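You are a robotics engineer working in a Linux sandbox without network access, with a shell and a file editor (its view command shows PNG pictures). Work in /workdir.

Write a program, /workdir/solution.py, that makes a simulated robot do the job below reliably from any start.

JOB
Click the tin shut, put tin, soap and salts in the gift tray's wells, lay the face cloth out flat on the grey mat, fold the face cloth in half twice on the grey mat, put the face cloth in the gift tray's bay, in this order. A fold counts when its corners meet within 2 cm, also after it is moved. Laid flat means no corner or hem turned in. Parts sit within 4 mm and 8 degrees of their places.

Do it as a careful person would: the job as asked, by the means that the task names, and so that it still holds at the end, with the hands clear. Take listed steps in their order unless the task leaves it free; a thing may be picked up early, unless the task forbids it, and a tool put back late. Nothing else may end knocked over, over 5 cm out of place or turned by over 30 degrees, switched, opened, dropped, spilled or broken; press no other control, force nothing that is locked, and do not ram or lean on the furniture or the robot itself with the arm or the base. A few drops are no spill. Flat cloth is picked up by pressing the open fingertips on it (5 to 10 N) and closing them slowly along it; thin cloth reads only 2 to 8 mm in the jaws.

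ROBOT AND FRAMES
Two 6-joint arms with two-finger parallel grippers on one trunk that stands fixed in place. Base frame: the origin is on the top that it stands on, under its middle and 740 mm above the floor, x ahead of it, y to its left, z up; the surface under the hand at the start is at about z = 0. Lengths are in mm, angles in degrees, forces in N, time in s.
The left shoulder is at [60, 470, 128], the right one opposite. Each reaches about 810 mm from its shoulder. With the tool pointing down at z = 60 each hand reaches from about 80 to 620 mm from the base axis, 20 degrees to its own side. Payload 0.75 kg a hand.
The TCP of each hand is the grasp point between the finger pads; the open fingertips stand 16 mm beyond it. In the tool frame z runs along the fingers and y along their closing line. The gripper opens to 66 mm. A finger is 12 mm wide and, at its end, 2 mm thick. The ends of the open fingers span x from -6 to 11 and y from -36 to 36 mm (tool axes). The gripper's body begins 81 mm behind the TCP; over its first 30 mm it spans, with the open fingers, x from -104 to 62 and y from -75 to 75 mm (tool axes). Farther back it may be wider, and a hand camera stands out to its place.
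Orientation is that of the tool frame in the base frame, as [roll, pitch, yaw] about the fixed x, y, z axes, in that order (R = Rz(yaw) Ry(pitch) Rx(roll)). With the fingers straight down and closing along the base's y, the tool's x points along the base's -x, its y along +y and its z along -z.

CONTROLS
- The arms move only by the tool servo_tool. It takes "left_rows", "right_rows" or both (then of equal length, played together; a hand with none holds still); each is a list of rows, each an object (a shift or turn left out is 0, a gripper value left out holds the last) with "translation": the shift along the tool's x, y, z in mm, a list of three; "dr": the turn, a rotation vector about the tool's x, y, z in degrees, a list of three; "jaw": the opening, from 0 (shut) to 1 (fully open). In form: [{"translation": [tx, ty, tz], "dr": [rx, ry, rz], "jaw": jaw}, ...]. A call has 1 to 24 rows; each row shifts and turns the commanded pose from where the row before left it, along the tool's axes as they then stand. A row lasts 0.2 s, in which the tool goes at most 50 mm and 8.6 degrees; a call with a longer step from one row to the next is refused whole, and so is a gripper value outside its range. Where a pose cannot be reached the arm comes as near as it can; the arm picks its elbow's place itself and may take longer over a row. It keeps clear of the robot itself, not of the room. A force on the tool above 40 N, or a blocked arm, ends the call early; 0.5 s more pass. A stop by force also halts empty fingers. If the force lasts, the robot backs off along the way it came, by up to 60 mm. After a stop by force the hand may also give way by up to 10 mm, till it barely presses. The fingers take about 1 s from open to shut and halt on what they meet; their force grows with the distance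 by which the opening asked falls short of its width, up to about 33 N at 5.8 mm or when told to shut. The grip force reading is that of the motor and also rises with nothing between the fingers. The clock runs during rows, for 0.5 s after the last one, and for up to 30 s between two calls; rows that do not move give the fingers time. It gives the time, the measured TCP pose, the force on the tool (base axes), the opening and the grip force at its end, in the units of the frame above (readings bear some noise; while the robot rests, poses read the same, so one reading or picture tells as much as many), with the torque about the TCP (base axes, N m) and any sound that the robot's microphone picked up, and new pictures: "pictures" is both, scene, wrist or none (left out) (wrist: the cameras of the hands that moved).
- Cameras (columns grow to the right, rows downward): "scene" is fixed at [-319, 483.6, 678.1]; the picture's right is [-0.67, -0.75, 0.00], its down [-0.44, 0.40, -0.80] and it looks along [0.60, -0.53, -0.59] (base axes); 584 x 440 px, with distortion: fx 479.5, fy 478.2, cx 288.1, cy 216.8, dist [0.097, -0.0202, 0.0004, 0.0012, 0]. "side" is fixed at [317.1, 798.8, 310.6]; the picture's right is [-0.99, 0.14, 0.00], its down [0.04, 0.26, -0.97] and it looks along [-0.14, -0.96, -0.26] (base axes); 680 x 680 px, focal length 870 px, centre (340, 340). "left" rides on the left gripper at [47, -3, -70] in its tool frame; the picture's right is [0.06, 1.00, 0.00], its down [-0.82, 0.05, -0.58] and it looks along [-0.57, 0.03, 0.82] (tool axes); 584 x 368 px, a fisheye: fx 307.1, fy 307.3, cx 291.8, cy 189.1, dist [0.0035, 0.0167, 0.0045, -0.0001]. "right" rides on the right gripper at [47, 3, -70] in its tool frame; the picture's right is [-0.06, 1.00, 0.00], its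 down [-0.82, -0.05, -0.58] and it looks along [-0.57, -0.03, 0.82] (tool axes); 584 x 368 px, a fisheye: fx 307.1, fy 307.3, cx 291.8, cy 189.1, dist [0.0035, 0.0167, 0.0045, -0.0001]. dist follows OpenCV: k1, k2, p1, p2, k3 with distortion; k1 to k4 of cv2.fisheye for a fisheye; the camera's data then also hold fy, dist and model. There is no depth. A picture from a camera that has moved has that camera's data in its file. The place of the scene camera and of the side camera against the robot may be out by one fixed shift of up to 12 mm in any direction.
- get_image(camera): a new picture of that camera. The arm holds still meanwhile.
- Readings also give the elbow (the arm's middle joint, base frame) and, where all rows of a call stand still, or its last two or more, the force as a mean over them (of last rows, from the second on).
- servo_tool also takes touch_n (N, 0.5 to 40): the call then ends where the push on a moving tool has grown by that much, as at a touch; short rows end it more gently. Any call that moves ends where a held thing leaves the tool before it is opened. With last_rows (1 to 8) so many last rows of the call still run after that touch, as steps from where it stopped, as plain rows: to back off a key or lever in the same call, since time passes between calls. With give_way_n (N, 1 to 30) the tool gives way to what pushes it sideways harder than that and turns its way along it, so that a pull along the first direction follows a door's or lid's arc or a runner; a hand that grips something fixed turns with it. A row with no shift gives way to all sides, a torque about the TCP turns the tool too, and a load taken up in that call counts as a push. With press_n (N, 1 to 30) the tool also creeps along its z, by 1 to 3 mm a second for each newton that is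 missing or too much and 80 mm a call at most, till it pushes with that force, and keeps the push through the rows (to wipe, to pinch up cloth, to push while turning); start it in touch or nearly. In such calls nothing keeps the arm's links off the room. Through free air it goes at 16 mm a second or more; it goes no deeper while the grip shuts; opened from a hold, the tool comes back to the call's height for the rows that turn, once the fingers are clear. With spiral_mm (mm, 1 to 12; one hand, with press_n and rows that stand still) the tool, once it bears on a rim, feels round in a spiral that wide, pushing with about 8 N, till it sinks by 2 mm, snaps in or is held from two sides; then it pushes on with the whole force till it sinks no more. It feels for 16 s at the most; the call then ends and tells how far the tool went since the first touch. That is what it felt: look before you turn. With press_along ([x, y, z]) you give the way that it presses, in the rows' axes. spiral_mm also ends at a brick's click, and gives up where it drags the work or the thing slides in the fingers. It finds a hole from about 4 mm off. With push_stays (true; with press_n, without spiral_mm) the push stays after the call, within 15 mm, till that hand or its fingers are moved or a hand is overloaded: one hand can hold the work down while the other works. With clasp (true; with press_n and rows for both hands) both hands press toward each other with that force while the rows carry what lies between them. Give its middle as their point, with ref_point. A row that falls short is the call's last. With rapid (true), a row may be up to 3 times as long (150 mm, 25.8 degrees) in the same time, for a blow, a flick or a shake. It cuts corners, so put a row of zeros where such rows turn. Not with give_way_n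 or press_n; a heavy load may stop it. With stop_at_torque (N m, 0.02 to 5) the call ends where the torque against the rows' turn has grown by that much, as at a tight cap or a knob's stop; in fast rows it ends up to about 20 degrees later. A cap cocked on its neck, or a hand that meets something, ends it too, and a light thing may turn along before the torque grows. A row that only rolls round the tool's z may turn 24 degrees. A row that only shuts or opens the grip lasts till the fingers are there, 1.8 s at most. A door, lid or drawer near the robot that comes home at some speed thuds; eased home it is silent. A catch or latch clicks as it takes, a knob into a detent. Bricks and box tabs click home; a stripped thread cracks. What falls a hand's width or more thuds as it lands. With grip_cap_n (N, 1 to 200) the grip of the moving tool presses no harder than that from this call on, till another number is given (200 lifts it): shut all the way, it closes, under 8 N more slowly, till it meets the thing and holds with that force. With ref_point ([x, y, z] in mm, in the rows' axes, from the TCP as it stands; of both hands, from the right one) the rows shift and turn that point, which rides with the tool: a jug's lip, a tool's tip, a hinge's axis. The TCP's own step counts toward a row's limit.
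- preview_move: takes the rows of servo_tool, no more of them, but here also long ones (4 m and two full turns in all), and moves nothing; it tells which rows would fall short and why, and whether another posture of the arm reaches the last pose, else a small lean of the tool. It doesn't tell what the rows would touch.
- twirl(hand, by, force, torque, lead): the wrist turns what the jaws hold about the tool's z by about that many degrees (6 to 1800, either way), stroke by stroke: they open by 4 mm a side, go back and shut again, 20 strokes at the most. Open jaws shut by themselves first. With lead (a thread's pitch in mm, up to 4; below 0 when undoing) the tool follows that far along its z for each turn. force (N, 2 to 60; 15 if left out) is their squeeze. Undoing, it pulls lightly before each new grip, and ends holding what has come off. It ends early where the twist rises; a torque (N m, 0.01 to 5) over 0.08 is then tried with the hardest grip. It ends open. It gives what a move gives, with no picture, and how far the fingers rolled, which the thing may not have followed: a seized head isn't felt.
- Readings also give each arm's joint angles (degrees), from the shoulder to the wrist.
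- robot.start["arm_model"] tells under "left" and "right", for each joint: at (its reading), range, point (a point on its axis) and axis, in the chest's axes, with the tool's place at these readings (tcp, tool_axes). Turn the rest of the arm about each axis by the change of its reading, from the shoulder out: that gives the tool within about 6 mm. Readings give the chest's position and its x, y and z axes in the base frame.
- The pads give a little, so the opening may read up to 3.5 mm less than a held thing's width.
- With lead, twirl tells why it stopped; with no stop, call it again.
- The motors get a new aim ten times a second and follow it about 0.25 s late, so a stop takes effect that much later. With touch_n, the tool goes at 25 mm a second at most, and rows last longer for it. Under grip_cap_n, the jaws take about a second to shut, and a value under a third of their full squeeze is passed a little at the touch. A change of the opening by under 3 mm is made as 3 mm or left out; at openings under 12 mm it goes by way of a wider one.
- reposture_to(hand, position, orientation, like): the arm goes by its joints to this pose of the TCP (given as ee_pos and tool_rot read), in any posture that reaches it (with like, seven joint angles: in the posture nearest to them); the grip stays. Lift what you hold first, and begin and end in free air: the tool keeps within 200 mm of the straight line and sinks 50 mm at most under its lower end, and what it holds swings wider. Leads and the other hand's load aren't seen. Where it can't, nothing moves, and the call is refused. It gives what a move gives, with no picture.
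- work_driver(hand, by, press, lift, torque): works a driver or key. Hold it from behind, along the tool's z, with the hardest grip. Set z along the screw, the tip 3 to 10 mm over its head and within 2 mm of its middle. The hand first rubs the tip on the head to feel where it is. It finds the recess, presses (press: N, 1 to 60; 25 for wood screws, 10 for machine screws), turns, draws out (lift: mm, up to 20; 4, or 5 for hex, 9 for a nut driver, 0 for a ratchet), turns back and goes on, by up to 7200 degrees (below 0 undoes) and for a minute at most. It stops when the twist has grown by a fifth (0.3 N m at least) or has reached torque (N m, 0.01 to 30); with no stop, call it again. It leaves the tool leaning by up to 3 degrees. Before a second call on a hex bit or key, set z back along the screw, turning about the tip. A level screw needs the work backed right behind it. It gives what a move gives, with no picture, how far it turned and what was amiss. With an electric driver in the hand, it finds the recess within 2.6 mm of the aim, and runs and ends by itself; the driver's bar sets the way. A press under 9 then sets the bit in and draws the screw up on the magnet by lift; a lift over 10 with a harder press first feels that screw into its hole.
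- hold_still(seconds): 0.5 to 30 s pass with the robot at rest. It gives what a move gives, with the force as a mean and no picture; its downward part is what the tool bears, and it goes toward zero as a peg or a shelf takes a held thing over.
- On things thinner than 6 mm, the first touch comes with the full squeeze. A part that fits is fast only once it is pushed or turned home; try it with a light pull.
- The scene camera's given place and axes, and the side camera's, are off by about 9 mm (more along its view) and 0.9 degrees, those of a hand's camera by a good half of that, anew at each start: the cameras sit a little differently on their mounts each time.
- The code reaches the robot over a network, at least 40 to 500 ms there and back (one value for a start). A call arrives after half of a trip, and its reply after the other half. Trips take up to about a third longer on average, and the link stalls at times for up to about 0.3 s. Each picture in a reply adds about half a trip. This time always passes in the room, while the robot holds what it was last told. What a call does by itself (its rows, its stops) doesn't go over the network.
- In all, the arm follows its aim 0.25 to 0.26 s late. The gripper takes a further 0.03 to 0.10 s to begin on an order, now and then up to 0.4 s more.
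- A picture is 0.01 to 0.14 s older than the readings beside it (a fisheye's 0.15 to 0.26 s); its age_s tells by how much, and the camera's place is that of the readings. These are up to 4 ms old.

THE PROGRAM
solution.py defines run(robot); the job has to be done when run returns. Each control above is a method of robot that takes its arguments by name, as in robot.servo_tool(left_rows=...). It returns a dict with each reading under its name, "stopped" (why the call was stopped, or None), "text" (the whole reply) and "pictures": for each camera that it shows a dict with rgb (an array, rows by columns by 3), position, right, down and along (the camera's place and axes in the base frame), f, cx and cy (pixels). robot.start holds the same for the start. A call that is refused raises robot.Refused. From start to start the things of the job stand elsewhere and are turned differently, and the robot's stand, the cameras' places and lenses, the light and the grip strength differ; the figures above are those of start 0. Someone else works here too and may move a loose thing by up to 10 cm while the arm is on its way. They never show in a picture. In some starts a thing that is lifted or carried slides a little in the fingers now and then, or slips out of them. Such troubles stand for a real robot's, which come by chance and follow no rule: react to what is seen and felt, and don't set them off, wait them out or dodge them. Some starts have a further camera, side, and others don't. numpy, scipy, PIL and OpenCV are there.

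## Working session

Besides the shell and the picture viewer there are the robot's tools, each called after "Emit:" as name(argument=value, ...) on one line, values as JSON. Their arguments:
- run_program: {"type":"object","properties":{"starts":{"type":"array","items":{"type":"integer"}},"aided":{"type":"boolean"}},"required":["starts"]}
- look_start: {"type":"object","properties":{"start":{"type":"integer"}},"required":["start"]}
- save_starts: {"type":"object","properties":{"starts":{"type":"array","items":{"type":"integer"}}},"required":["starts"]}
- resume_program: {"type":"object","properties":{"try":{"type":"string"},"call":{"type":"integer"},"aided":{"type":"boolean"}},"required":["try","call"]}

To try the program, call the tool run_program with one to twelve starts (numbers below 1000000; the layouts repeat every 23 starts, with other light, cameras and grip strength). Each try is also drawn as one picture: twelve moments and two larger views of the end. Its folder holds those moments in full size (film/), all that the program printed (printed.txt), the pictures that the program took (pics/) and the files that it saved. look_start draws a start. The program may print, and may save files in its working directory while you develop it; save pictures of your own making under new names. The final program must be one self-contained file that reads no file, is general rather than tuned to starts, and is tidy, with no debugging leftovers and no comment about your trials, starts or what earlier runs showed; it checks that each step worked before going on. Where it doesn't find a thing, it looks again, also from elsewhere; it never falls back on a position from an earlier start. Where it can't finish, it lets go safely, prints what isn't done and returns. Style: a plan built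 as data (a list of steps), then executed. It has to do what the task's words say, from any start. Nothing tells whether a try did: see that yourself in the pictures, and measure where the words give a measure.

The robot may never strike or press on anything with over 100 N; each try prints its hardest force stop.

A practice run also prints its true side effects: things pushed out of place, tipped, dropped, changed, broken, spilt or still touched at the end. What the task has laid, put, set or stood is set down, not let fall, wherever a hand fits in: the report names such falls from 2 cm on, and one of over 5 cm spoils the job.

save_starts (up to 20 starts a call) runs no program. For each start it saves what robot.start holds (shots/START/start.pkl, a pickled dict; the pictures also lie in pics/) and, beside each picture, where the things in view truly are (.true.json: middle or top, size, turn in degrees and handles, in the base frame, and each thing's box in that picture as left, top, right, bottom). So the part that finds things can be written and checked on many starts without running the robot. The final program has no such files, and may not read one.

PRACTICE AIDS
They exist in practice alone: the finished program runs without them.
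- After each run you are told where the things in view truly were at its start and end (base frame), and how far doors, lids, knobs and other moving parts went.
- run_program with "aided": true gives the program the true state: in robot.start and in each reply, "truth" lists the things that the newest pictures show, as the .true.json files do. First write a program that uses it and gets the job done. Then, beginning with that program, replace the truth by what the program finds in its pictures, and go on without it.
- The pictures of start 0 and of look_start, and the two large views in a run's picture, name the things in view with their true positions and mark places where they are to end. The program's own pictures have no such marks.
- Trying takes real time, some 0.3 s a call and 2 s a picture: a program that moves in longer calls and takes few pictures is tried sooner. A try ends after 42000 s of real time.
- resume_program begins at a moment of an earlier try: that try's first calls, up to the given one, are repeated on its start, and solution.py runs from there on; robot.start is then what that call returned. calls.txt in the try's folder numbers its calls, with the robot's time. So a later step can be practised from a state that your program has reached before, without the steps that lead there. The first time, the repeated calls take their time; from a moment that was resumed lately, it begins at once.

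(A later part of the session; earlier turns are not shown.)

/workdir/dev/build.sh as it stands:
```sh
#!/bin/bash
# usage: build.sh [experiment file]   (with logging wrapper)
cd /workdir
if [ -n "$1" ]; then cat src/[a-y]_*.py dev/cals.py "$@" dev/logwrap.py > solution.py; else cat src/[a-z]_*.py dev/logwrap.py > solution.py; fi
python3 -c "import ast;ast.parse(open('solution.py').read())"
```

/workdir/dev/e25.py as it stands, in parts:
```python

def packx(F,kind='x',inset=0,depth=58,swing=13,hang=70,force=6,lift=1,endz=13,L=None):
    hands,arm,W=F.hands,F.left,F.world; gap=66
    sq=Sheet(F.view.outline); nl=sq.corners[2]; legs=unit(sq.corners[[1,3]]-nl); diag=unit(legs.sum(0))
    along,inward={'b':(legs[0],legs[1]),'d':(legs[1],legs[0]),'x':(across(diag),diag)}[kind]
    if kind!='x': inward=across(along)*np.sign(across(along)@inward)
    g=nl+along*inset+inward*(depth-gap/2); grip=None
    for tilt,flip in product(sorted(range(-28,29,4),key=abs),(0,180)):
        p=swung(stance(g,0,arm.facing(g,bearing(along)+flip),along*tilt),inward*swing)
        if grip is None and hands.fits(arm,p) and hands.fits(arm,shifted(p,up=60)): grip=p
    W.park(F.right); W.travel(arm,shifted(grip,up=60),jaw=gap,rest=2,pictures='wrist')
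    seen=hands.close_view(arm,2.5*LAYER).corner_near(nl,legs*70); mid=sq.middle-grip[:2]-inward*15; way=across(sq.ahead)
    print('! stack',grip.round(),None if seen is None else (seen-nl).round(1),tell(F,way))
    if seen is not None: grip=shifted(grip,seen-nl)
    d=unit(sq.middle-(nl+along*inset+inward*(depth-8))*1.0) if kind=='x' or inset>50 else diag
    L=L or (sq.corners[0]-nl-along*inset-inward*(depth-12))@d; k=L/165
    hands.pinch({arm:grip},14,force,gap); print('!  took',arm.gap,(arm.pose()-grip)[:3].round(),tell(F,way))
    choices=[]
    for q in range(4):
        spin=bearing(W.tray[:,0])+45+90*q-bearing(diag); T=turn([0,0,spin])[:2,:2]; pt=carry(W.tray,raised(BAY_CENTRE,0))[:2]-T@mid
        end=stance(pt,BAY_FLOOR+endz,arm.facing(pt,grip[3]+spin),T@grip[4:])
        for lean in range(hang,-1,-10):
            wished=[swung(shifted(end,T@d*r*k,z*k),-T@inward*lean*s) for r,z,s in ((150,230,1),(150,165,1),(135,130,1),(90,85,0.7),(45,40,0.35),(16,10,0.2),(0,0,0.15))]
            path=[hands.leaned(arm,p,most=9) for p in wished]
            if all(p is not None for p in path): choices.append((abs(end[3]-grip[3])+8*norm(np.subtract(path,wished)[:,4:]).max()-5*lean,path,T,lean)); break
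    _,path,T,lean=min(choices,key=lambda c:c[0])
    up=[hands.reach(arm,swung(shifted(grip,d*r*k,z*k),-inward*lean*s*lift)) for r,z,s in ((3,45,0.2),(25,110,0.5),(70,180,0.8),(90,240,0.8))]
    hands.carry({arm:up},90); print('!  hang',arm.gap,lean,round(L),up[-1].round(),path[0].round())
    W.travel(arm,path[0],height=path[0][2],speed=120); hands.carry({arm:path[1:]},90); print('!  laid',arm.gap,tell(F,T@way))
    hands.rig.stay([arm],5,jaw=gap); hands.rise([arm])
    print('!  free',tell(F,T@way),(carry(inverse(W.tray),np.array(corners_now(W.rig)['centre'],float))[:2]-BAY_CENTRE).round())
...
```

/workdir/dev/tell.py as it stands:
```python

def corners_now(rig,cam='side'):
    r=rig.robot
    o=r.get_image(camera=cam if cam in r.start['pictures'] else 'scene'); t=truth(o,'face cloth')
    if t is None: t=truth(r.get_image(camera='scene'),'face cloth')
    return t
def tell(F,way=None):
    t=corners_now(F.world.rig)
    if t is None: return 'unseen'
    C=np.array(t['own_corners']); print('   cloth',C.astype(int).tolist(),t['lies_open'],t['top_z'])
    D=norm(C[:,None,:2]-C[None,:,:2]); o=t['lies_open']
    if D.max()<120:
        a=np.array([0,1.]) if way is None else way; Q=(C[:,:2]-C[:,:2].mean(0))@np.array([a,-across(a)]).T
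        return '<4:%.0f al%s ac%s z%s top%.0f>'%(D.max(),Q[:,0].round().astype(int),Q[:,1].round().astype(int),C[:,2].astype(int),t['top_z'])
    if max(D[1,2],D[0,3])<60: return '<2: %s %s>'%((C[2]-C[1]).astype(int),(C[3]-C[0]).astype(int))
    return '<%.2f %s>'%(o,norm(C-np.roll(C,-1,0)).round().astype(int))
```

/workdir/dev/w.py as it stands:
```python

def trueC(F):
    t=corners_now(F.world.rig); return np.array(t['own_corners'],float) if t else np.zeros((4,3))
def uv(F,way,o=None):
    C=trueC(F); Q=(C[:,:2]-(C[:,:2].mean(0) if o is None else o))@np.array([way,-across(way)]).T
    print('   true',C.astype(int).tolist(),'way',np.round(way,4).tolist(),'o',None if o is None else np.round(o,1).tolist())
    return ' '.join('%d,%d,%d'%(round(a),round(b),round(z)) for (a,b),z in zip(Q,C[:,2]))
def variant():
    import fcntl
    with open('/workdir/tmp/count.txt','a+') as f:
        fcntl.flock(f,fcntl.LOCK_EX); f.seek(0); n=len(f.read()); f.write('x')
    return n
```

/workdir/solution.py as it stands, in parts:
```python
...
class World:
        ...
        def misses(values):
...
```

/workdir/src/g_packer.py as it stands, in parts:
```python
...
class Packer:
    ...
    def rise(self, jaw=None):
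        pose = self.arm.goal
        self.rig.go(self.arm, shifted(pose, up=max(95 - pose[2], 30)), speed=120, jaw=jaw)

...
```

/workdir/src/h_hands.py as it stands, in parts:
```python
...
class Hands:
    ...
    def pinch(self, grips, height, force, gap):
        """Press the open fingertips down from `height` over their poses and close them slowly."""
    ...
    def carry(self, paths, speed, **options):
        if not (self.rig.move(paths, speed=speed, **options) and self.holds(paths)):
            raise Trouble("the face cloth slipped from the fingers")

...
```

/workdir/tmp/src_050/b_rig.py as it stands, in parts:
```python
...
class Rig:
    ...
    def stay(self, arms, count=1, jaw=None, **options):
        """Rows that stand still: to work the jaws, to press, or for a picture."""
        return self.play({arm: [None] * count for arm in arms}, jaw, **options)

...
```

Emit:
run_program(starts=[115,116,117,118,119,120,121,122,124,125,126,127])

```text
start 115: the program ran to its end; ended at 476 s after 173 calls; force stops 0; side effects: none; picture: runs/061_start115/film.png
truly, at the start (base frame, mm): scrub tin middle [314.0, 137.0, 23.0], turned 147.0 degrees; soap bar middle [282.0, 269.0, 20.0], turned 139.0 degrees; bath salt tube middle [228.0, 189.0, 37.0], turned 147.0 degrees; tin lid middle [364.0, 220.0, 12.0], turned 147.0 degrees; face cloth middle [283.0, -546.0, 22.0], its own corners [[252.0, -615.0, 6.0], [335.0, -558.0, 3.0], [316.0, -410.0, 3.0], [188.0, -594.0, 5.0]], 33% lying open; grey mat top [185.0, -160.0, 0.0], turned 90.0 degrees; gift tray's bay top [300.0, 209.0, 6.0], turned 147.0 degrees; gift tray middle [278.0, 174.0, 12.0], turned 147.0 degrees
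truly, at the end (base frame, mm): scrub tin middle [278.0, 48.0, 29.0], turned 144.0 degrees; soap bar middle [215.0, 89.0, 28.0], turned 147.0 degrees; bath salt tube middle [157.0, 125.0, 37.0], turned 147.0 degrees; tin lid middle [278.0, 48.0, 44.0], turned 147.0 degrees; face cloth middle [305.0, 208.0, 23.0], its own corners [[219.0, 189.0, 35.0], [209.0, 198.0, 22.0], [220.0, 200.0, 18.0], [220.0, 183.0, 11.0]], 24% lying open; grey mat top [185.0, -160.0, 0.0], turned 90.0 degrees; gift tray's bay top [300.0, 209.0, 6.0], turned 147.0 degrees; gift tray middle [278.0, 174.0, 12.0], turned 147.0 degrees

start 116: the program ran to its end; ended at 871 s after 272 calls; force stops 0; side effects: none; picture: runs/061_start116/film.png
truly, at the start (base frame, mm): scrub tin middle [242.0, 87.0, 23.0], turned 88.0 degrees; soap bar middle [340.0, 181.0, 20.0], turned 80.0 degrees; bath salt tube middle [244.0, 187.0, 37.0], turned 88.0 degrees; tin lid middle [339.0, 85.0, 12.0], turned 88.0 degrees; face cloth middle [306.0, -437.0, 22.0], its own corners [[272.0, -508.0, 3.0], [355.0, -454.0, 3.0], [352.0, -302.0, 3.0], [209.0, -481.0, 4.0]], 33% lying open; grey mat top [185.0, -110.0, 0.0], turned 90.0 degrees; gift tray's bay top [297.0, 135.0, 6.0], turned 88.0 degrees; gift tray middle [256.0, 136.0, 12.0], turned 88.0 degrees
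truly, at the end (base frame, mm): scrub tin middle [148.0, 73.0, 29.0], turned 85.0 degrees; soap bar middle [150.0, 146.0, 28.0], turned 88.0 degrees; bath salt tube middle [153.0, 216.0, 37.0], turned 89.0 degrees; tin lid middle [148.0, 73.0, 44.0], turned 88.0 degrees; face cloth middle [305.0, 120.0, 23.0], its own corners [[229.0, 77.0, 32.0], [222.0, 75.0, 20.0], [229.0, 85.0, 17.0], [244.0, 93.0, 20.0]], 24% lying open; grey mat top [185.0, -110.0, 0.0], turned 90.0 degrees; gift tray's bay top [297.0, 135.0, 6.0], turned 88.0 degrees; gift tray middle [256.0, 136.0, 12.0], turned 88.0 degrees; cotton bud pot middle [675.0, -380.0, 48.0], turned -75.0 degrees; jar candle middle [665.0, -500.0, 45.0], turned -100.0 degrees

start 117: the program ran to its end; ended at 428 s after 164 calls; force stops 0; side effects: none; picture: runs/061_start117/film.png
truly, at the start (base frame, mm): scrub tin middle [237.0, 244.0, 23.0], turned 31.0 degrees; soap bar middle [369.0, 215.0, 20.0], turned 23.0 degrees; bath salt tube middle [322.0, 298.0, 37.0], turned 31.0 degrees; tin lid middle [289.0, 162.0, 12.0], turned 31.0 degrees; face cloth middle [350.0, -419.0, 20.0], its own corners [[304.0, -480.0, 3.0], [398.0, -448.0, 3.0], [419.0, -292.0, 3.0], [246.0, -448.0, 4.0]], 35% lying open; grey mat top [185.0, -110.0, 0.0], turned 90.0 degrees; gift tray's bay top [307.0, 225.0, 6.0], turned 31.0 degrees; gift tray middle [286.0, 260.0, 12.0], turned 31.0 degrees; cotton bud pot middle [675.0, -380.0, 48.0], turned -75.0 degrees
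truly, at the end (base frame, mm): scrub tin middle [174.0, 317.0, 29.0], turned 28.0 degrees; soap bar middle [238.0, 354.0, 28.0], turned 31.0 degrees; bath salt tube middle [297.0, 391.0, 37.0], turned 31.0 degrees; tin lid middle [174.0, 317.0, 44.0], turned 30.0 degrees; face cloth middle [305.0, 210.0, 24.0], its own corners [[224.0, 242.0, 49.0], [231.0, 255.0, 39.0], [233.0, 239.0, 24.0], [230.0, 249.0, 59.0]], 24% lying open; grey mat top [185.0, -110.0, 0.0], turned 90.0 degrees; gift tray's bay top [307.0, 225.0, 6.0], turned 31.0 degrees; gift tray middle [286.0, 260.0, 12.0], turned 31.0 degrees; cotton bud pot middle [675.0, -380.0, 48.0], turned -75.0 degrees; jar candle middle [665.0, -500.0, 45.0], turned -100.0 degrees

start 118: the program ran to its end; ended at 397 s after 153 calls; force stops 0; side effects: none; picture: runs/061_start118/film.png
truly, at the start (base frame, mm): scrub tin middle [267.0, 243.0, 23.0], turned -96.0 degrees; soap bar middle [163.0, 155.0, 20.0], turned -104.0 degrees; bath salt tube middle [259.0, 143.0, 37.0], turned -96.0 degrees; tin lid middle [170.0, 251.0, 12.0], turned -96.0 degrees; face cloth middle [283.0, -552.0, 21.0], its own corners [[271.0, -627.0, 5.0], [336.0, -551.0, 3.0], [285.0, -411.0, 3.0], [194.0, -623.0, 4.0]], 34% lying open; grey mat top [185.0, -210.0, 0.0], turned 90.0 degrees; gift tray's bay top [209.0, 198.0, 6.0], turned -96.0 degrees; gift tray middle [250.0, 194.0, 12.0], turned -96.0 degrees; cotton bud pot middle [675.0, -480.0, 48.0], turned -75.0 degrees
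truly, at the end (base frame, mm): scrub tin middle [363.0, 251.0, 29.0], turned -101.0 degrees; soap bar middle [354.0, 176.0, 28.0], turned -96.0 degrees; bath salt tube middle [348.0, 108.0, 37.0], turned -96.0 degrees; tin lid middle [363.0, 251.0, 44.0], turned -98.0 degrees; face cloth middle [215.0, 193.0, 24.0], its own corners [[130.0, 162.0, 20.0], [128.0, 161.0, 9.0], [141.0, 155.0, 9.0], [159.0, 152.0, 12.0]], 24% lying open; grey mat top [185.0, -210.0, 0.0], turned 90.0 degrees; gift tray's bay top [209.0, 198.0, 6.0], turned -96.0 degrees; gift tray middle [250.0, 194.0, 12.0], turned -96.0 degrees

start 119: the program ran to its end; ended at 515 s after 169 calls; force stops 0; side effects: none; picture: runs/061_start119/film.png
truly, at the start (base frame, mm): scrub tin middle [204.0, 263.0, 23.0], turned -86.0 degrees; soap bar middle [117.0, 158.0, 20.0], turned -94.0 degrees; bath salt tube middle [213.0, 163.0, 37.0], turned -86.0 degrees; tin lid middle [108.0, 254.0, 12.0], turned -86.0 degrees; face cloth middle [310.0, -505.0, 20.0], its own corners [[286.0, -575.0, 4.0], [364.0, -515.0, 3.0], [335.0, -363.0, 3.0], [205.0, -560.0, 4.0]], 35% lying open; grey mat top [185.0, -210.0, 0.0], turned 90.0 degrees; gift tray's bay top [155.0, 209.0, 6.0], turned -86.0 degrees; gift tray middle [196.0, 212.0, 12.0], turned -86.0 degrees; cotton bud pot middle [675.0, -480.0, 48.0], turned -75.0 degrees
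truly, at the end (base frame, mm): scrub tin middle [296.0, 288.0, 29.0], turned -90.0 degrees; soap bar middle [301.0, 214.0, 28.0], turned -86.0 degrees; bath salt tube middle [307.0, 144.0, 37.0], turned -86.0 degrees; tin lid middle [296.0, 288.0, 44.0], turned -86.0 degrees; face cloth middle [157.0, 207.0, 22.0], its own corners [[116.0, 285.0, 23.0], [122.0, 287.0, 14.0], [106.0, 282.0, 17.0], [94.0, 277.0, 14.0]], 27% lying open; grey mat top [185.0, -210.0, 0.0], turned 90.0 degrees; gift tray's bay top [155.0, 209.0, 6.0], turned -86.0 degrees; gift tray middle [196.0, 212.0, 12.0], turned -86.0 degrees; cotton bud pot middle [675.0, -480.0, 48.0], turned -75.0 degrees

start 120: the program ran to its end; ended at 486 s after 188 calls; force stops 1, the hardest at 43 N; side effects: none; picture: runs/061_start120/film.png
truly, at the start (base frame, mm): scrub tin middle [288.0, 172.0, 23.0], turned 105.0 degrees; soap bar middle [354.0, 290.0, 20.0], turned 97.0 degrees; bath salt tube middle [261.0, 268.0, 37.0], turned 105.0 degrees; tin lid middle [381.0, 198.0, 12.0], turned 105.0 degrees; face cloth middle [271.0, -333.0, 21.0], its own corners [[260.0, -407.0, 5.0], [327.0, -338.0, 3.0], [285.0, -192.0, 3.0], [178.0, -399.0, 5.0]], 35% lying open; grey mat top [185.0, -60.0, 0.0], turned 90.0 degrees; gift tray's bay top [327.0, 233.0, 6.0], turned 105.0 degrees; gift tray middle [287.0, 223.0, 12.0], turned 105.0 degrees; cotton bud pot middle [675.0, -330.0, 48.0], turned -75.0 degrees
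truly, at the end (base frame, mm): scrub tin middle [201.0, 131.0, 29.0], turned 102.0 degrees; soap bar middle [182.0, 203.0, 28.0], turned 105.0 degrees; bath salt tube middle [165.0, 271.0, 37.0], turned 104.0 degrees; tin lid middle [201.0, 131.0, 44.0], turned 104.0 degrees; face cloth middle [348.0, 237.0, 25.0], its own corners [[287.0, 187.0, 37.0], [277.0, 169.0, 26.0], [280.0, 165.0, 19.0], [295.0, 160.0, 9.0]], 22% lying open; grey mat top [185.0, -60.0, 0.0], turned 90.0 degrees; gift tray's bay top [327.0, 233.0, 6.0], turned 105.0 degrees; gift tray middle [287.0, 223.0, 12.0], turned 105.0 degrees; jar candle middle [665.0, -450.0, 45.0], turned -100.0 degrees; cotton bud pot middle [675.0, -330.0, 48.0], turned -75.0 degrees

start 121: the program ran to its end; ended at 522 s after 183 calls; force stops 0; side effects: none; picture: runs/061_start121/film.png
truly, at the start (base frame, mm): scrub tin middle [285.0, 184.0, 23.0], turned -173.0 degrees; soap bar middle [176.0, 264.0, 20.0], turned 179.0 degrees; bath salt tube middle [186.0, 169.0, 37.0], turned -173.0 degrees; tin lid middle [270.0, 280.0, 12.0], turned -173.0 degrees; face cloth middle [277.0, -406.0, 22.0], its own corners [[248.0, -476.0, 6.0], [328.0, -418.0, 3.0], [301.0, -267.0, 3.0], [179.0, -457.0, 4.0]], 33% lying open; grey mat top [185.0, -110.0, 0.0], turned 90.0 degrees; gift tray's bay top [229.0, 230.0, 6.0], turned -173.0 degrees; gift tray middle [234.0, 189.0, 12.0], turned -173.0 degrees; cotton bud pot middle [675.0, -380.0, 48.0], turned -75.0 degrees
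truly, at the end (base frame, mm): scrub tin middle [315.0, 93.0, 29.0], turned -176.0 degrees; soap bar middle [241.0, 83.0, 28.0], turned -173.0 degrees; bath salt tube middle [173.0, 74.0, 37.0], turned -177.0 degrees; tin lid middle [315.0, 93.0, 44.0], turned -172.0 degrees; face cloth middle [237.0, 226.0, 22.0], its own corners [[170.0, 165.0, 35.0], [173.0, 162.0, 24.0], [167.0, 171.0, 20.0], [179.0, 164.0, 17.0]], 24% lying open; grey mat top [185.0, -110.0, 0.0], turned 90.0 degrees; gift tray's bay top [229.0, 229.0, 6.0], turned -172.0 degrees; gift tray middle [234.0, 189.0, 12.0], turned -172.0 degrees; cotton bud pot middle [675.0, -380.0, 48.0], turned -75.0 degrees; jar candle middle [665.0, -500.0, 45.0], turned -100.0 degrees

start 122: the program ran to its end; ended at 406 s after 163 calls; force stops 0; side effects: none; picture: runs/061_start122/film.png
truly, at the start (base frame, mm): scrub tin middle [304.0, 177.0, 23.0], turned -175.0 degrees; soap bar middle [198.0, 263.0, 20.0], turned 177.0 degrees; bath salt tube middle [204.0, 167.0, 37.0], turned -175.0 degrees; tin lid middle [294.0, 274.0, 12.0], turned -175.0 degrees; face cloth middle [316.0, -575.0, 21.0], its own corners [[284.0, -648.0, 5.0], [366.0, -592.0, 3.0], [358.0, -439.0, 3.0], [211.0, -613.0, 5.0]], 34% lying open; grey mat top [185.0, -210.0, 0.0], turned 90.0 degrees; gift tray's bay top [250.0, 226.0, 6.0], turned -175.0 degrees; gift tray middle [253.0, 185.0, 12.0], turned -175.0 degrees; cotton bud pot middle [675.0, -480.0, 48.0], turned -75.0 degrees
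truly, at the end (base frame, mm): scrub tin middle [328.0, 85.0, 29.0], turned -178.0 degrees; soap bar middle [254.0, 80.0, 28.0], turned -175.0 degrees; bath salt tube middle [186.0, 72.0, 37.0], turned -174.0 degrees; tin lid middle [328.0, 85.0, 44.0], turned -175.0 degrees; face cloth middle [261.0, 222.0, 28.0], its own corners [[196.0, 162.0, 35.0], [184.0, 166.0, 19.0], [198.0, 159.0, 19.0], [203.0, 163.0, 15.0]], 20% lying open; grey mat top [185.0, -210.0, 0.0], turned 90.0 degrees; gift tray's bay top [250.0, 226.0, 6.0], turned -175.0 degrees; gift tray middle [253.0, 185.0, 12.0], turned -175.0 degrees; cotton bud pot middle [675.0, -480.0, 48.0], turned -75.0 degrees

start 124: the program ran to its end; ended at 404 s after 153 calls; force stops 0; side effects: none; picture: runs/061_start124/film.png
truly, at the start (base frame, mm): scrub tin middle [299.0, 244.0, 23.0], turned -136.0 degrees; soap bar middle [163.0, 243.0, 20.0], turned -144.0 degrees; bath salt tube middle [229.0, 173.0, 37.0], turned -136.0 degrees; tin lid middle [230.0, 312.0, 12.0], turned -136.0 degrees; face cloth middle [305.0, -537.0, 21.0], its own corners [[285.0, -610.0, 7.0], [361.0, -547.0, 3.0], [327.0, -397.0, 3.0], [213.0, -598.0, 4.0]], 34% lying open; grey mat top [185.0, -210.0, 0.0], turned 90.0 degrees; gift tray's bay top [226.0, 247.0, 6.0], turned -136.0 degrees; gift tray middle [255.0, 218.0, 12.0], turned -136.0 degrees
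truly, at the end (base frame, mm): scrub tin middle [378.0, 189.0, 29.0], turned -140.0 degrees; soap bar middle [324.0, 137.0, 28.0], turned -136.0 degrees; bath salt tube middle [275.0, 90.0, 37.0], turned -135.0 degrees; tin lid middle [378.0, 189.0, 44.0], turned -136.0 degrees; face cloth middle [231.0, 246.0, 26.0], its own corners [[145.0, 258.0, 30.0], [140.0, 269.0, 15.0], [150.0, 269.0, 14.0], [145.0, 257.0, 9.0]], 22% lying open; grey mat top [185.0, -210.0, 0.0], turned 90.0 degrees; gift tray's bay top [226.0, 247.0, 6.0], turned -136.0 degrees; gift tray middle [255.0, 218.0, 12.0], turned -136.0 degrees; cotton bud pot middle [675.0, -480.0, 48.0], turned -75.0 degrees
could not put the face cloth in the bay: the face cloth's corners have come apart
not done: put the face cloth in the bay; have the gift tray where it stood

start 125: the program ran to its end; ended at 471 s after 167 calls; force stops 0; side effects: none; picture: runs/061_start125/film.png
truly, at the start (base frame, mm): scrub tin middle [221.0, 225.0, 23.0], turned -8.0 degrees; soap bar middle [304.0, 118.0, 20.0], turned -16.0 degrees; bath salt tube middle [320.0, 213.0, 37.0], turned -8.0 degrees; tin lid middle [209.0, 129.0, 12.0], turned -8.0 degrees; face cloth middle [302.0, -391.0, 21.0], its own corners [[282.0, -464.0, 8.0], [356.0, -397.0, 3.0], [315.0, -250.0, 3.0], [216.0, -455.0, 5.0]], 33% lying open; grey mat top [185.0, -110.0, 0.0], turned 90.0 degrees; gift tray's bay top [263.0, 166.0, 6.0], turned -8.0 degrees; gift tray middle [269.0, 206.0, 12.0], turned -8.0 degrees
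truly, at the end (base frame, mm): scrub tin middle [218.0, 321.0, 29.0], turned -12.0 degrees; soap bar middle [291.0, 310.0, 28.0], turned -8.0 degrees; bath salt tube middle [359.0, 300.0, 37.0], turned -9.0 degrees; tin lid middle [218.0, 321.0, 44.0], turned -8.0 degrees; face cloth middle [271.0, 143.0, 24.0], its own corners [[182.0, 117.0, 39.0], [173.0, 121.0, 25.0], [188.0, 114.0, 26.0], [200.0, 124.0, 17.0]], 25% lying open; grey mat top [185.0, -110.0, 0.0], turned 90.0 degrees; gift tray's bay top [263.0, 166.0, 6.0], turned -8.0 degrees; gift tray middle [269.0, 206.0, 12.0], turned -8.0 degrees; cotton bud pot middle [675.0, -380.0, 48.0], turned -75.0 degrees; jar candle middle [665.0, -500.0, 45.0], turned -100.0 degrees

start 126: the program ran to its end; ended at 451 s after 157 calls; force stops 0; side effects: none; picture: runs/061_start126/film.png
truly, at the start (base frame, mm): scrub tin middle [231.0, 211.0, 23.0], turned -39.0 degrees; soap bar middle [249.0, 76.0, 20.0], turned -47.0 degrees; bath salt tube middle [311.0, 150.0, 37.0], turned -39.0 degrees; tin lid middle [172.0, 134.0, 12.0], turned -39.0 degrees; face cloth middle [285.0, -480.0, 23.0], its own corners [[284.0, -554.0, 6.0], [335.0, -471.0, 3.0], [251.0, -342.0, 3.0], [225.0, -563.0, 4.0]], 31% lying open; grey mat top [185.0, -210.0, 0.0], turned 90.0 degrees; gift tray's bay top [237.0, 138.0, 6.0], turned -39.0 degrees; gift tray middle [263.0, 170.0, 12.0], turned -39.0 degrees
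truly, at the end (base frame, mm): scrub tin middle [276.0, 295.0, 29.0], turned -44.0 degrees; soap bar middle [335.0, 249.0, 28.0], turned -38.0 degrees; bath salt tube middle [388.0, 206.0, 37.0], turned -37.0 degrees; tin lid middle [276.0, 295.0, 44.0], turned -39.0 degrees; face cloth middle [237.0, 129.0, 24.0], its own corners [[152.0, 135.0, 29.0], [144.0, 137.0, 19.0], [149.0, 142.0, 15.0], [143.0, 123.0, 10.0]], 23% lying open; grey mat top [185.0, -210.0, 0.0], turned 90.0 degrees; gift tray's bay top [237.0, 138.0, 6.0], turned -39.0 degrees; gift tray middle [263.0, 170.0, 12.0], turned -39.0 degrees
could not put the face cloth in the bay: the face cloth's corners have come apart
not done: put the face cloth in the bay; have the gift tray where it stood

start 127: the program ran to its end; ended at 433 s after 161 calls; force stops 0; side effects: none; picture: runs/061_start127/film.png
truly, at the start (base frame, mm): scrub tin middle [222.0, 262.0, 23.0], turned -75.0 degrees; soap bar middle [156.0, 144.0, 20.0], turned -83.0 degrees; bath salt tube middle [249.0, 166.0, 37.0], turned -75.0 degrees; tin lid middle [129.0, 236.0, 12.0], turned -75.0 degrees; face cloth middle [309.0, -542.0, 23.0], its own corners [[299.0, -616.0, 5.0], [359.0, -537.0, 3.0], [291.0, -402.0, 3.0], [231.0, -619.0, 4.0]], 32% lying open; grey mat top [185.0, -210.0, 0.0], turned 90.0 degrees; gift tray's bay top [183.0, 201.0, 6.0], turned -75.0 degrees; gift tray middle [223.0, 211.0, 12.0], turned -75.0 degrees
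truly, at the end (base frame, mm): scrub tin middle [309.0, 303.0, 29.0], turned -78.0 degrees; soap bar middle [326.0, 232.0, 28.0], turned -75.0 degrees; bath salt tube middle [345.0, 165.0, 37.0], turned -74.0 degrees; tin lid middle [309.0, 303.0, 44.0], turned -76.0 degrees; face cloth middle [178.0, 187.0, 28.0], its own corners [[111.0, 248.0, 43.0], [110.0, 259.0, 26.0], [117.0, 255.0, 22.0], [129.0, 241.0, 21.0]], 23% lying open; grey mat top [185.0, -210.0, 0.0], turned 90.0 degrees; gift tray's bay top [183.0, 201.0, 6.0], turned -75.0 degrees; gift tray middle [223.0, 211.0, 12.0], turned -75.0 degrees; cotton bud pot middle [675.0, -480.0, 48.0], turned -75.0 degrees
```

```bash
cd /workdir; cp solution.py tmp/fallback_061.py
ls runs/061_start116 runs/061_start116/pics | head -20; ls runs/061_start116/pics | tail -4
python3 - <<'E'
import cv2,glob,numpy as np
ims=[]
for s in (116,118,125,127,117,124,126,121):
    f=sorted(glob.glob('/workdir/runs/061_start%d/pics/*_left.png'%s))[-2]; im=cv2.imread(f); cv2.putText(im,str(s),(5,20),0,.7,(0,255,255),2); ims.append(im[40:,60:530])
cv2.imwrite('/workdir/tmp/m1.png',np.vstack([np.hstack(ims[:4]),np.hstack(ims[4:])]))
E
```

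```text
runs/061_start116:
calls.txt
film
film.png
pics
printed.txt
solution.py

runs/061_start116/pics:
000_left.json
000_left.png
000_right.json
000_right.png
000_scene.json
000_scene.png
000_side.json
000_side.png
002_left.json
002_left.png
004_left.json
320_left.json
320_left.png
321_left.json
321_left.png
```

View /workdir/tmp/m1.png

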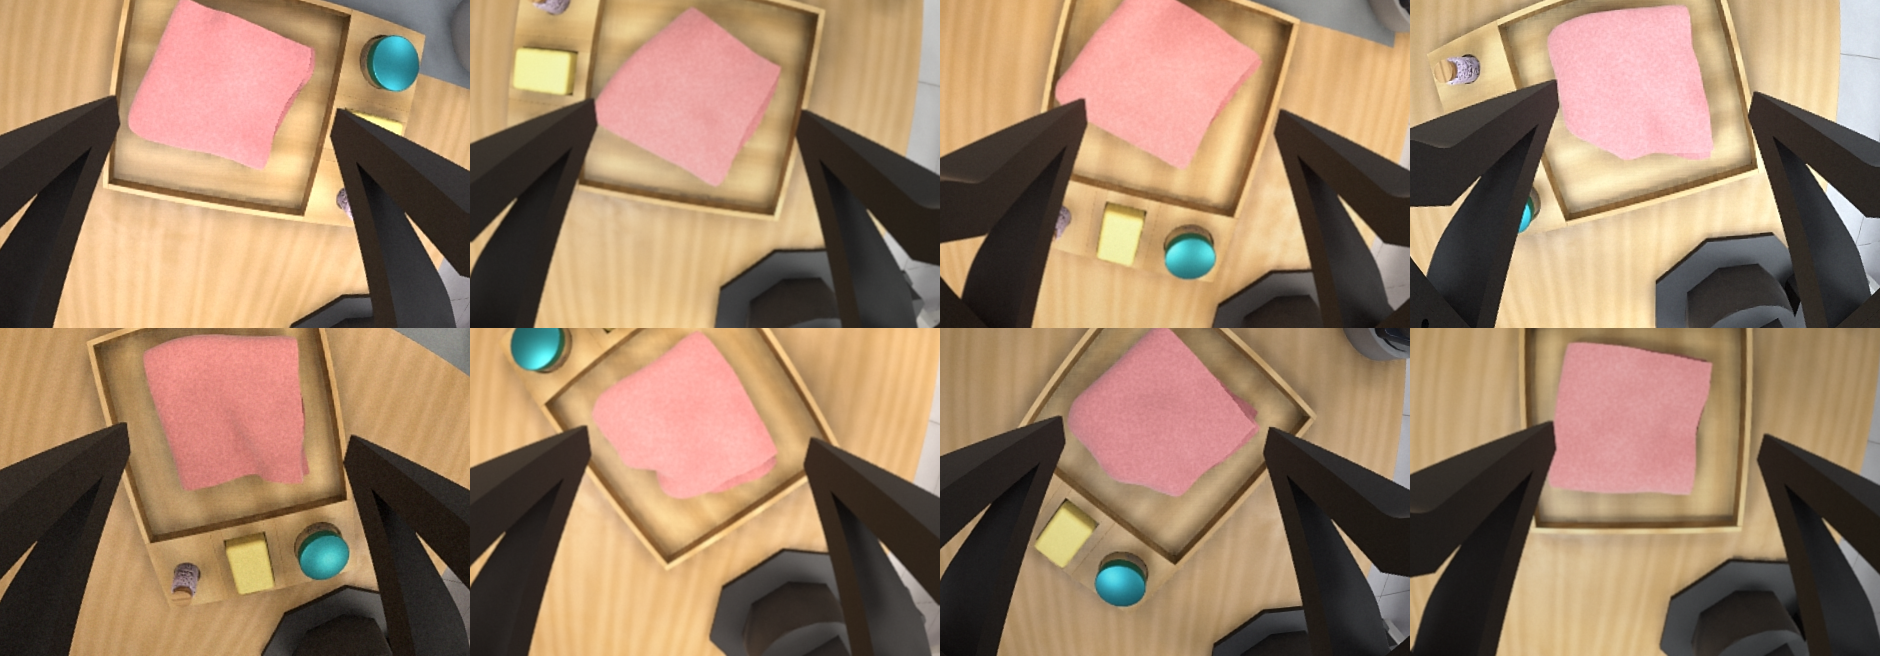

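```bash
cd /workdir; python3 - <<'E'
s=open('dev/e25.py').read()
s=s.replace("def packx(F,kind='x',inset=0,depth=58,swing=13,hang=70,force=6,lift=1,endz=13,L=None):\n","def packx(F,kind='x',inset=0,depth=58,swing=13,hang=70,force=6,lift=0,endz=13,L=None):\n    shot=lambda: F.hands.rig.robot.get_image(camera='left')\n")
s=s.replace("hands.pinch({arm:grip},14,force,gap); ","hands.pinch({arm:grip},14,force,gap); shot(); ")
s=s.replace("hands.carry({arm:up},90); ","hands.carry({arm:up},90); shot(); ")
s=s.replace("hands.carry({arm:path[1:]},90); ","shot(); hands.carry({arm:path[1:]},90); shot(); ")
s=s.replace("hands.rig.stay([arm],5,jaw=gap); hands.rise([arm])","hands.rig.stay([arm],5,jaw=gap); shot(); hands.rise([arm]); shot()")
open('dev/e25.py','w').write(s)
E
cat > tmp/var.py <<'E'
VAR=[dict(S=106,**v) for v in (dict(kind='d',inset=31,depth=52,hang=0),dict(kind='x',depth=60))]
E
: > tmp/count.txt; dev/build.sh dev/tell.py dev/w.py dev/snap.py dev/e25.py tmp/var.py; cat dev/pics.py | head -20
```

```text
import sys,glob; sys.path.insert(0,'/workdir/dev')
from montage import montage
import cv2,os
# usage: pics.py run[:start] pattern cols scale [first [last]] [crop x0,y0,x1,y1]
r=sys.argv[1].split(':'); d=glob.glob('/workdir/runs/%03d_start%s'%(int(r[0]),r[1] if r[1:] else '*'))[0]
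fs=sorted(f for p in sys.argv[2].split(',') for f in glob.glob(d+'/pics/*_'+p+'.png'))
a=int(sys.argv[5]) if len(sys.argv)>5 else 0; b=int(sys.argv[6]) if len(sys.argv)>6 else 9999
fs=[f for f in fs if a<=int(os.path.basename(f).split('_')[0])<=b]
ims=[cv2.imread(f) for f in fs]
if len(sys.argv)>7:
    x0,y0,x1,y1=map(int,sys.argv[7].split(',')); ims=[i[y0:y1,x0:x1] for i in ims]
montage(ims,'/workdir/tmp/m1.png',int(sys.argv[3]),float(sys.argv[4]),[os.path.basename(f)[:-4] for f in fs]); print(len(fs))
```

Emit:
resume_program(try="051_start106", call=186, aided=true)

```text
start 106: the program ran to its end; ended at 457 s after 21 calls; force stops 0; side effects: none; picture: runs/062_start106/film.png
truly, at the start (base frame, mm): scrub tin middle [348.0, 163.0, 23.0], turned 146.0 degrees; soap bar middle [319.0, 296.0, 20.0], turned 138.0 degrees; bath salt tube middle [264.0, 217.0, 37.0], turned 146.0 degrees; tin lid middle [400.0, 245.0, 12.0], turned 146.0 degrees; face cloth middle [315.0, -392.0, 22.0], its own corners [[303.0, -464.0, 8.0], [368.0, -389.0, 3.0], [295.0, -252.0, 3.0], [242.0, -471.0, 4.0]], 33% lying open; grey mat top [185.0, -110.0, 0.0], turned 90.0 degrees; gift tray's bay top [336.0, 235.0, 6.0], turned 146.0 degrees; gift tray middle [313.0, 201.0, 12.0], turned 146.0 degrees
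truly, at the end (base frame, mm): scrub tin middle [310.0, 102.0, 29.0], turned 144.0 degrees; soap bar middle [248.0, 142.0, 28.0], turned 146.0 degrees; bath salt tube middle [190.0, 182.0, 37.0], turned 146.0 degrees; tin lid middle [310.0, 102.0, 44.0], turned 147.0 degrees; face cloth middle [337.0, 261.0, 20.0], its own corners [[325.0, 350.0, 29.0], [326.0, 358.0, 19.0], [332.0, 353.0, 14.0], [318.0, 345.0, 9.0]], 26% lying open; grey mat top [185.0, -110.0, 0.0], turned 90.0 degrees; gift tray's bay top [335.0, 263.0, 6.0], turned 146.0 degrees; gift tray middle [312.0, 229.0, 12.0], turned 146.0 degrees; cotton bud pot middle [675.0, -380.0, 48.0], turned -75.0 degrees; jar candle middle [665.0, -500.0, 45.0], turned -100.0 degrees
wall 223 s | ! V {'S': 106, 'kind': 'd', 'inset': 31, 'depth': 52, 'hang': 0} / ! stack [169. -90.   0. -91.  13.  -0.] [-2.4 -4.1] <4:16 al[-6  5  5 -5] ac[ 4 -1  5 -7] z[23 15 10  4] top41> / !  took 11.6 [ 5. -3. 11.] <4:13 al[-3  4  4 -5] ac[ 6 -4 -4  1] z[49 47 35 16] top49> / !  hang 10.3 0 146 [ 221. -153.  213.  -91.   20.  -29.] [ 354.  187.  223. -124.   11.   -7.] / !  laid 9.7 <4:14 al[-5  5  5 -5] ac[ 5 -4 -4  2] z[63 61 47 30] top63> / !  free <4:16 al[-1  6  5 -9] ac[ 1 -3  5 -3] z[29 19 14  9] top45> [-3. -0.]
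```

Emit:
resume_program(try="051_start106", call=186, aided=true)

```text
start 106: the program ran to its end; ended at 462 s after 21 calls; force stops 0; side effects: none; picture: runs/063_start106/film.png
truly, at the start (base frame, mm): scrub tin middle [348.0, 163.0, 23.0], turned 146.0 degrees; soap bar middle [319.0, 296.0, 20.0], turned 138.0 degrees; bath salt tube middle [264.0, 217.0, 37.0], turned 146.0 degrees; tin lid middle [400.0, 245.0, 12.0], turned 146.0 degrees; face cloth middle [315.0, -392.0, 22.0], its own corners [[303.0, -464.0, 8.0], [368.0, -389.0, 3.0], [295.0, -252.0, 3.0], [242.0, -471.0, 4.0]], 33% lying open; grey mat top [185.0, -110.0, 0.0], turned 90.0 degrees; gift tray's bay top [336.0, 235.0, 6.0], turned 146.0 degrees; gift tray middle [313.0, 201.0, 12.0], turned 146.0 degrees
truly, at the end (base frame, mm): scrub tin middle [310.0, 102.0, 29.0], turned 144.0 degrees; soap bar middle [248.0, 142.0, 28.0], turned 146.0 degrees; bath salt tube middle [190.0, 182.0, 37.0], turned 146.0 degrees; tin lid middle [310.0, 102.0, 44.0], turned 147.0 degrees; face cloth middle [339.0, 288.0, 23.0], its own corners [[400.0, 272.0, 55.0], [415.0, 273.0, 49.0], [414.0, 268.0, 44.0], [408.0, 301.0, 40.0]], 25% lying open; grey mat top [185.0, -110.0, 0.0], turned 90.0 degrees; gift tray's bay top [335.0, 263.0, 6.0], turned 146.0 degrees; gift tray middle [312.0, 229.0, 12.0], turned 146.0 degrees; cotton bud pot middle [675.0, -380.0, 48.0], turned -75.0 degrees; jar candle middle [665.0, -500.0, 45.0], turned -100.0 degrees
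wall 326 s | ! V {'S': 106, 'kind': 'x', 'depth': 60} / ! stack [169. -79.   0.  43.   9.  -9.] [-6.2 -1.2] <4:16 al[-6  5  5 -5] ac[ 4 -1  5 -7] z[23 15 10  4] top41> / !  took 8.4 [ 5. -4. 10.] <4:15 al[ 0  2  4 -7] ac[ 2  0  4 -6] z[39 23 20 12] top40> / !  hang 7.6 70 148 [ 215. -141.  216.   43.   13.  -27.] [259. 252. 226. -79.  56.  11.] / !  laid 7.8 <4:18 al[-5  3  7 -6] ac[ 0  1  6 -7] z[54 39 34 26] top65> / !  free <4:34 al[ -4   8  10 -13] ac[ 10   2   6 -18] z[55 49 44 41] top56> [ 10. -24.]
```

```bash
cd /workdir; python3 - <<'E'
import cv2,glob,numpy as np
rows=[]
for d in sorted(glob.glob('/workdir/runs/06[23]_start106')):
    fs=sorted(glob.glob(d+'/pics/*_left.png'))[-6:]; ims=[cv2.imread(f)[:300,132:452] for f in fs]
    rows.append(np.hstack(ims+[np.zeros_like(ims[0])]*(6-len(ims))))
cv2.imwrite('/workdir/tmp/m1.png',np.vstack(rows))
E
```

```text
(no output)
```

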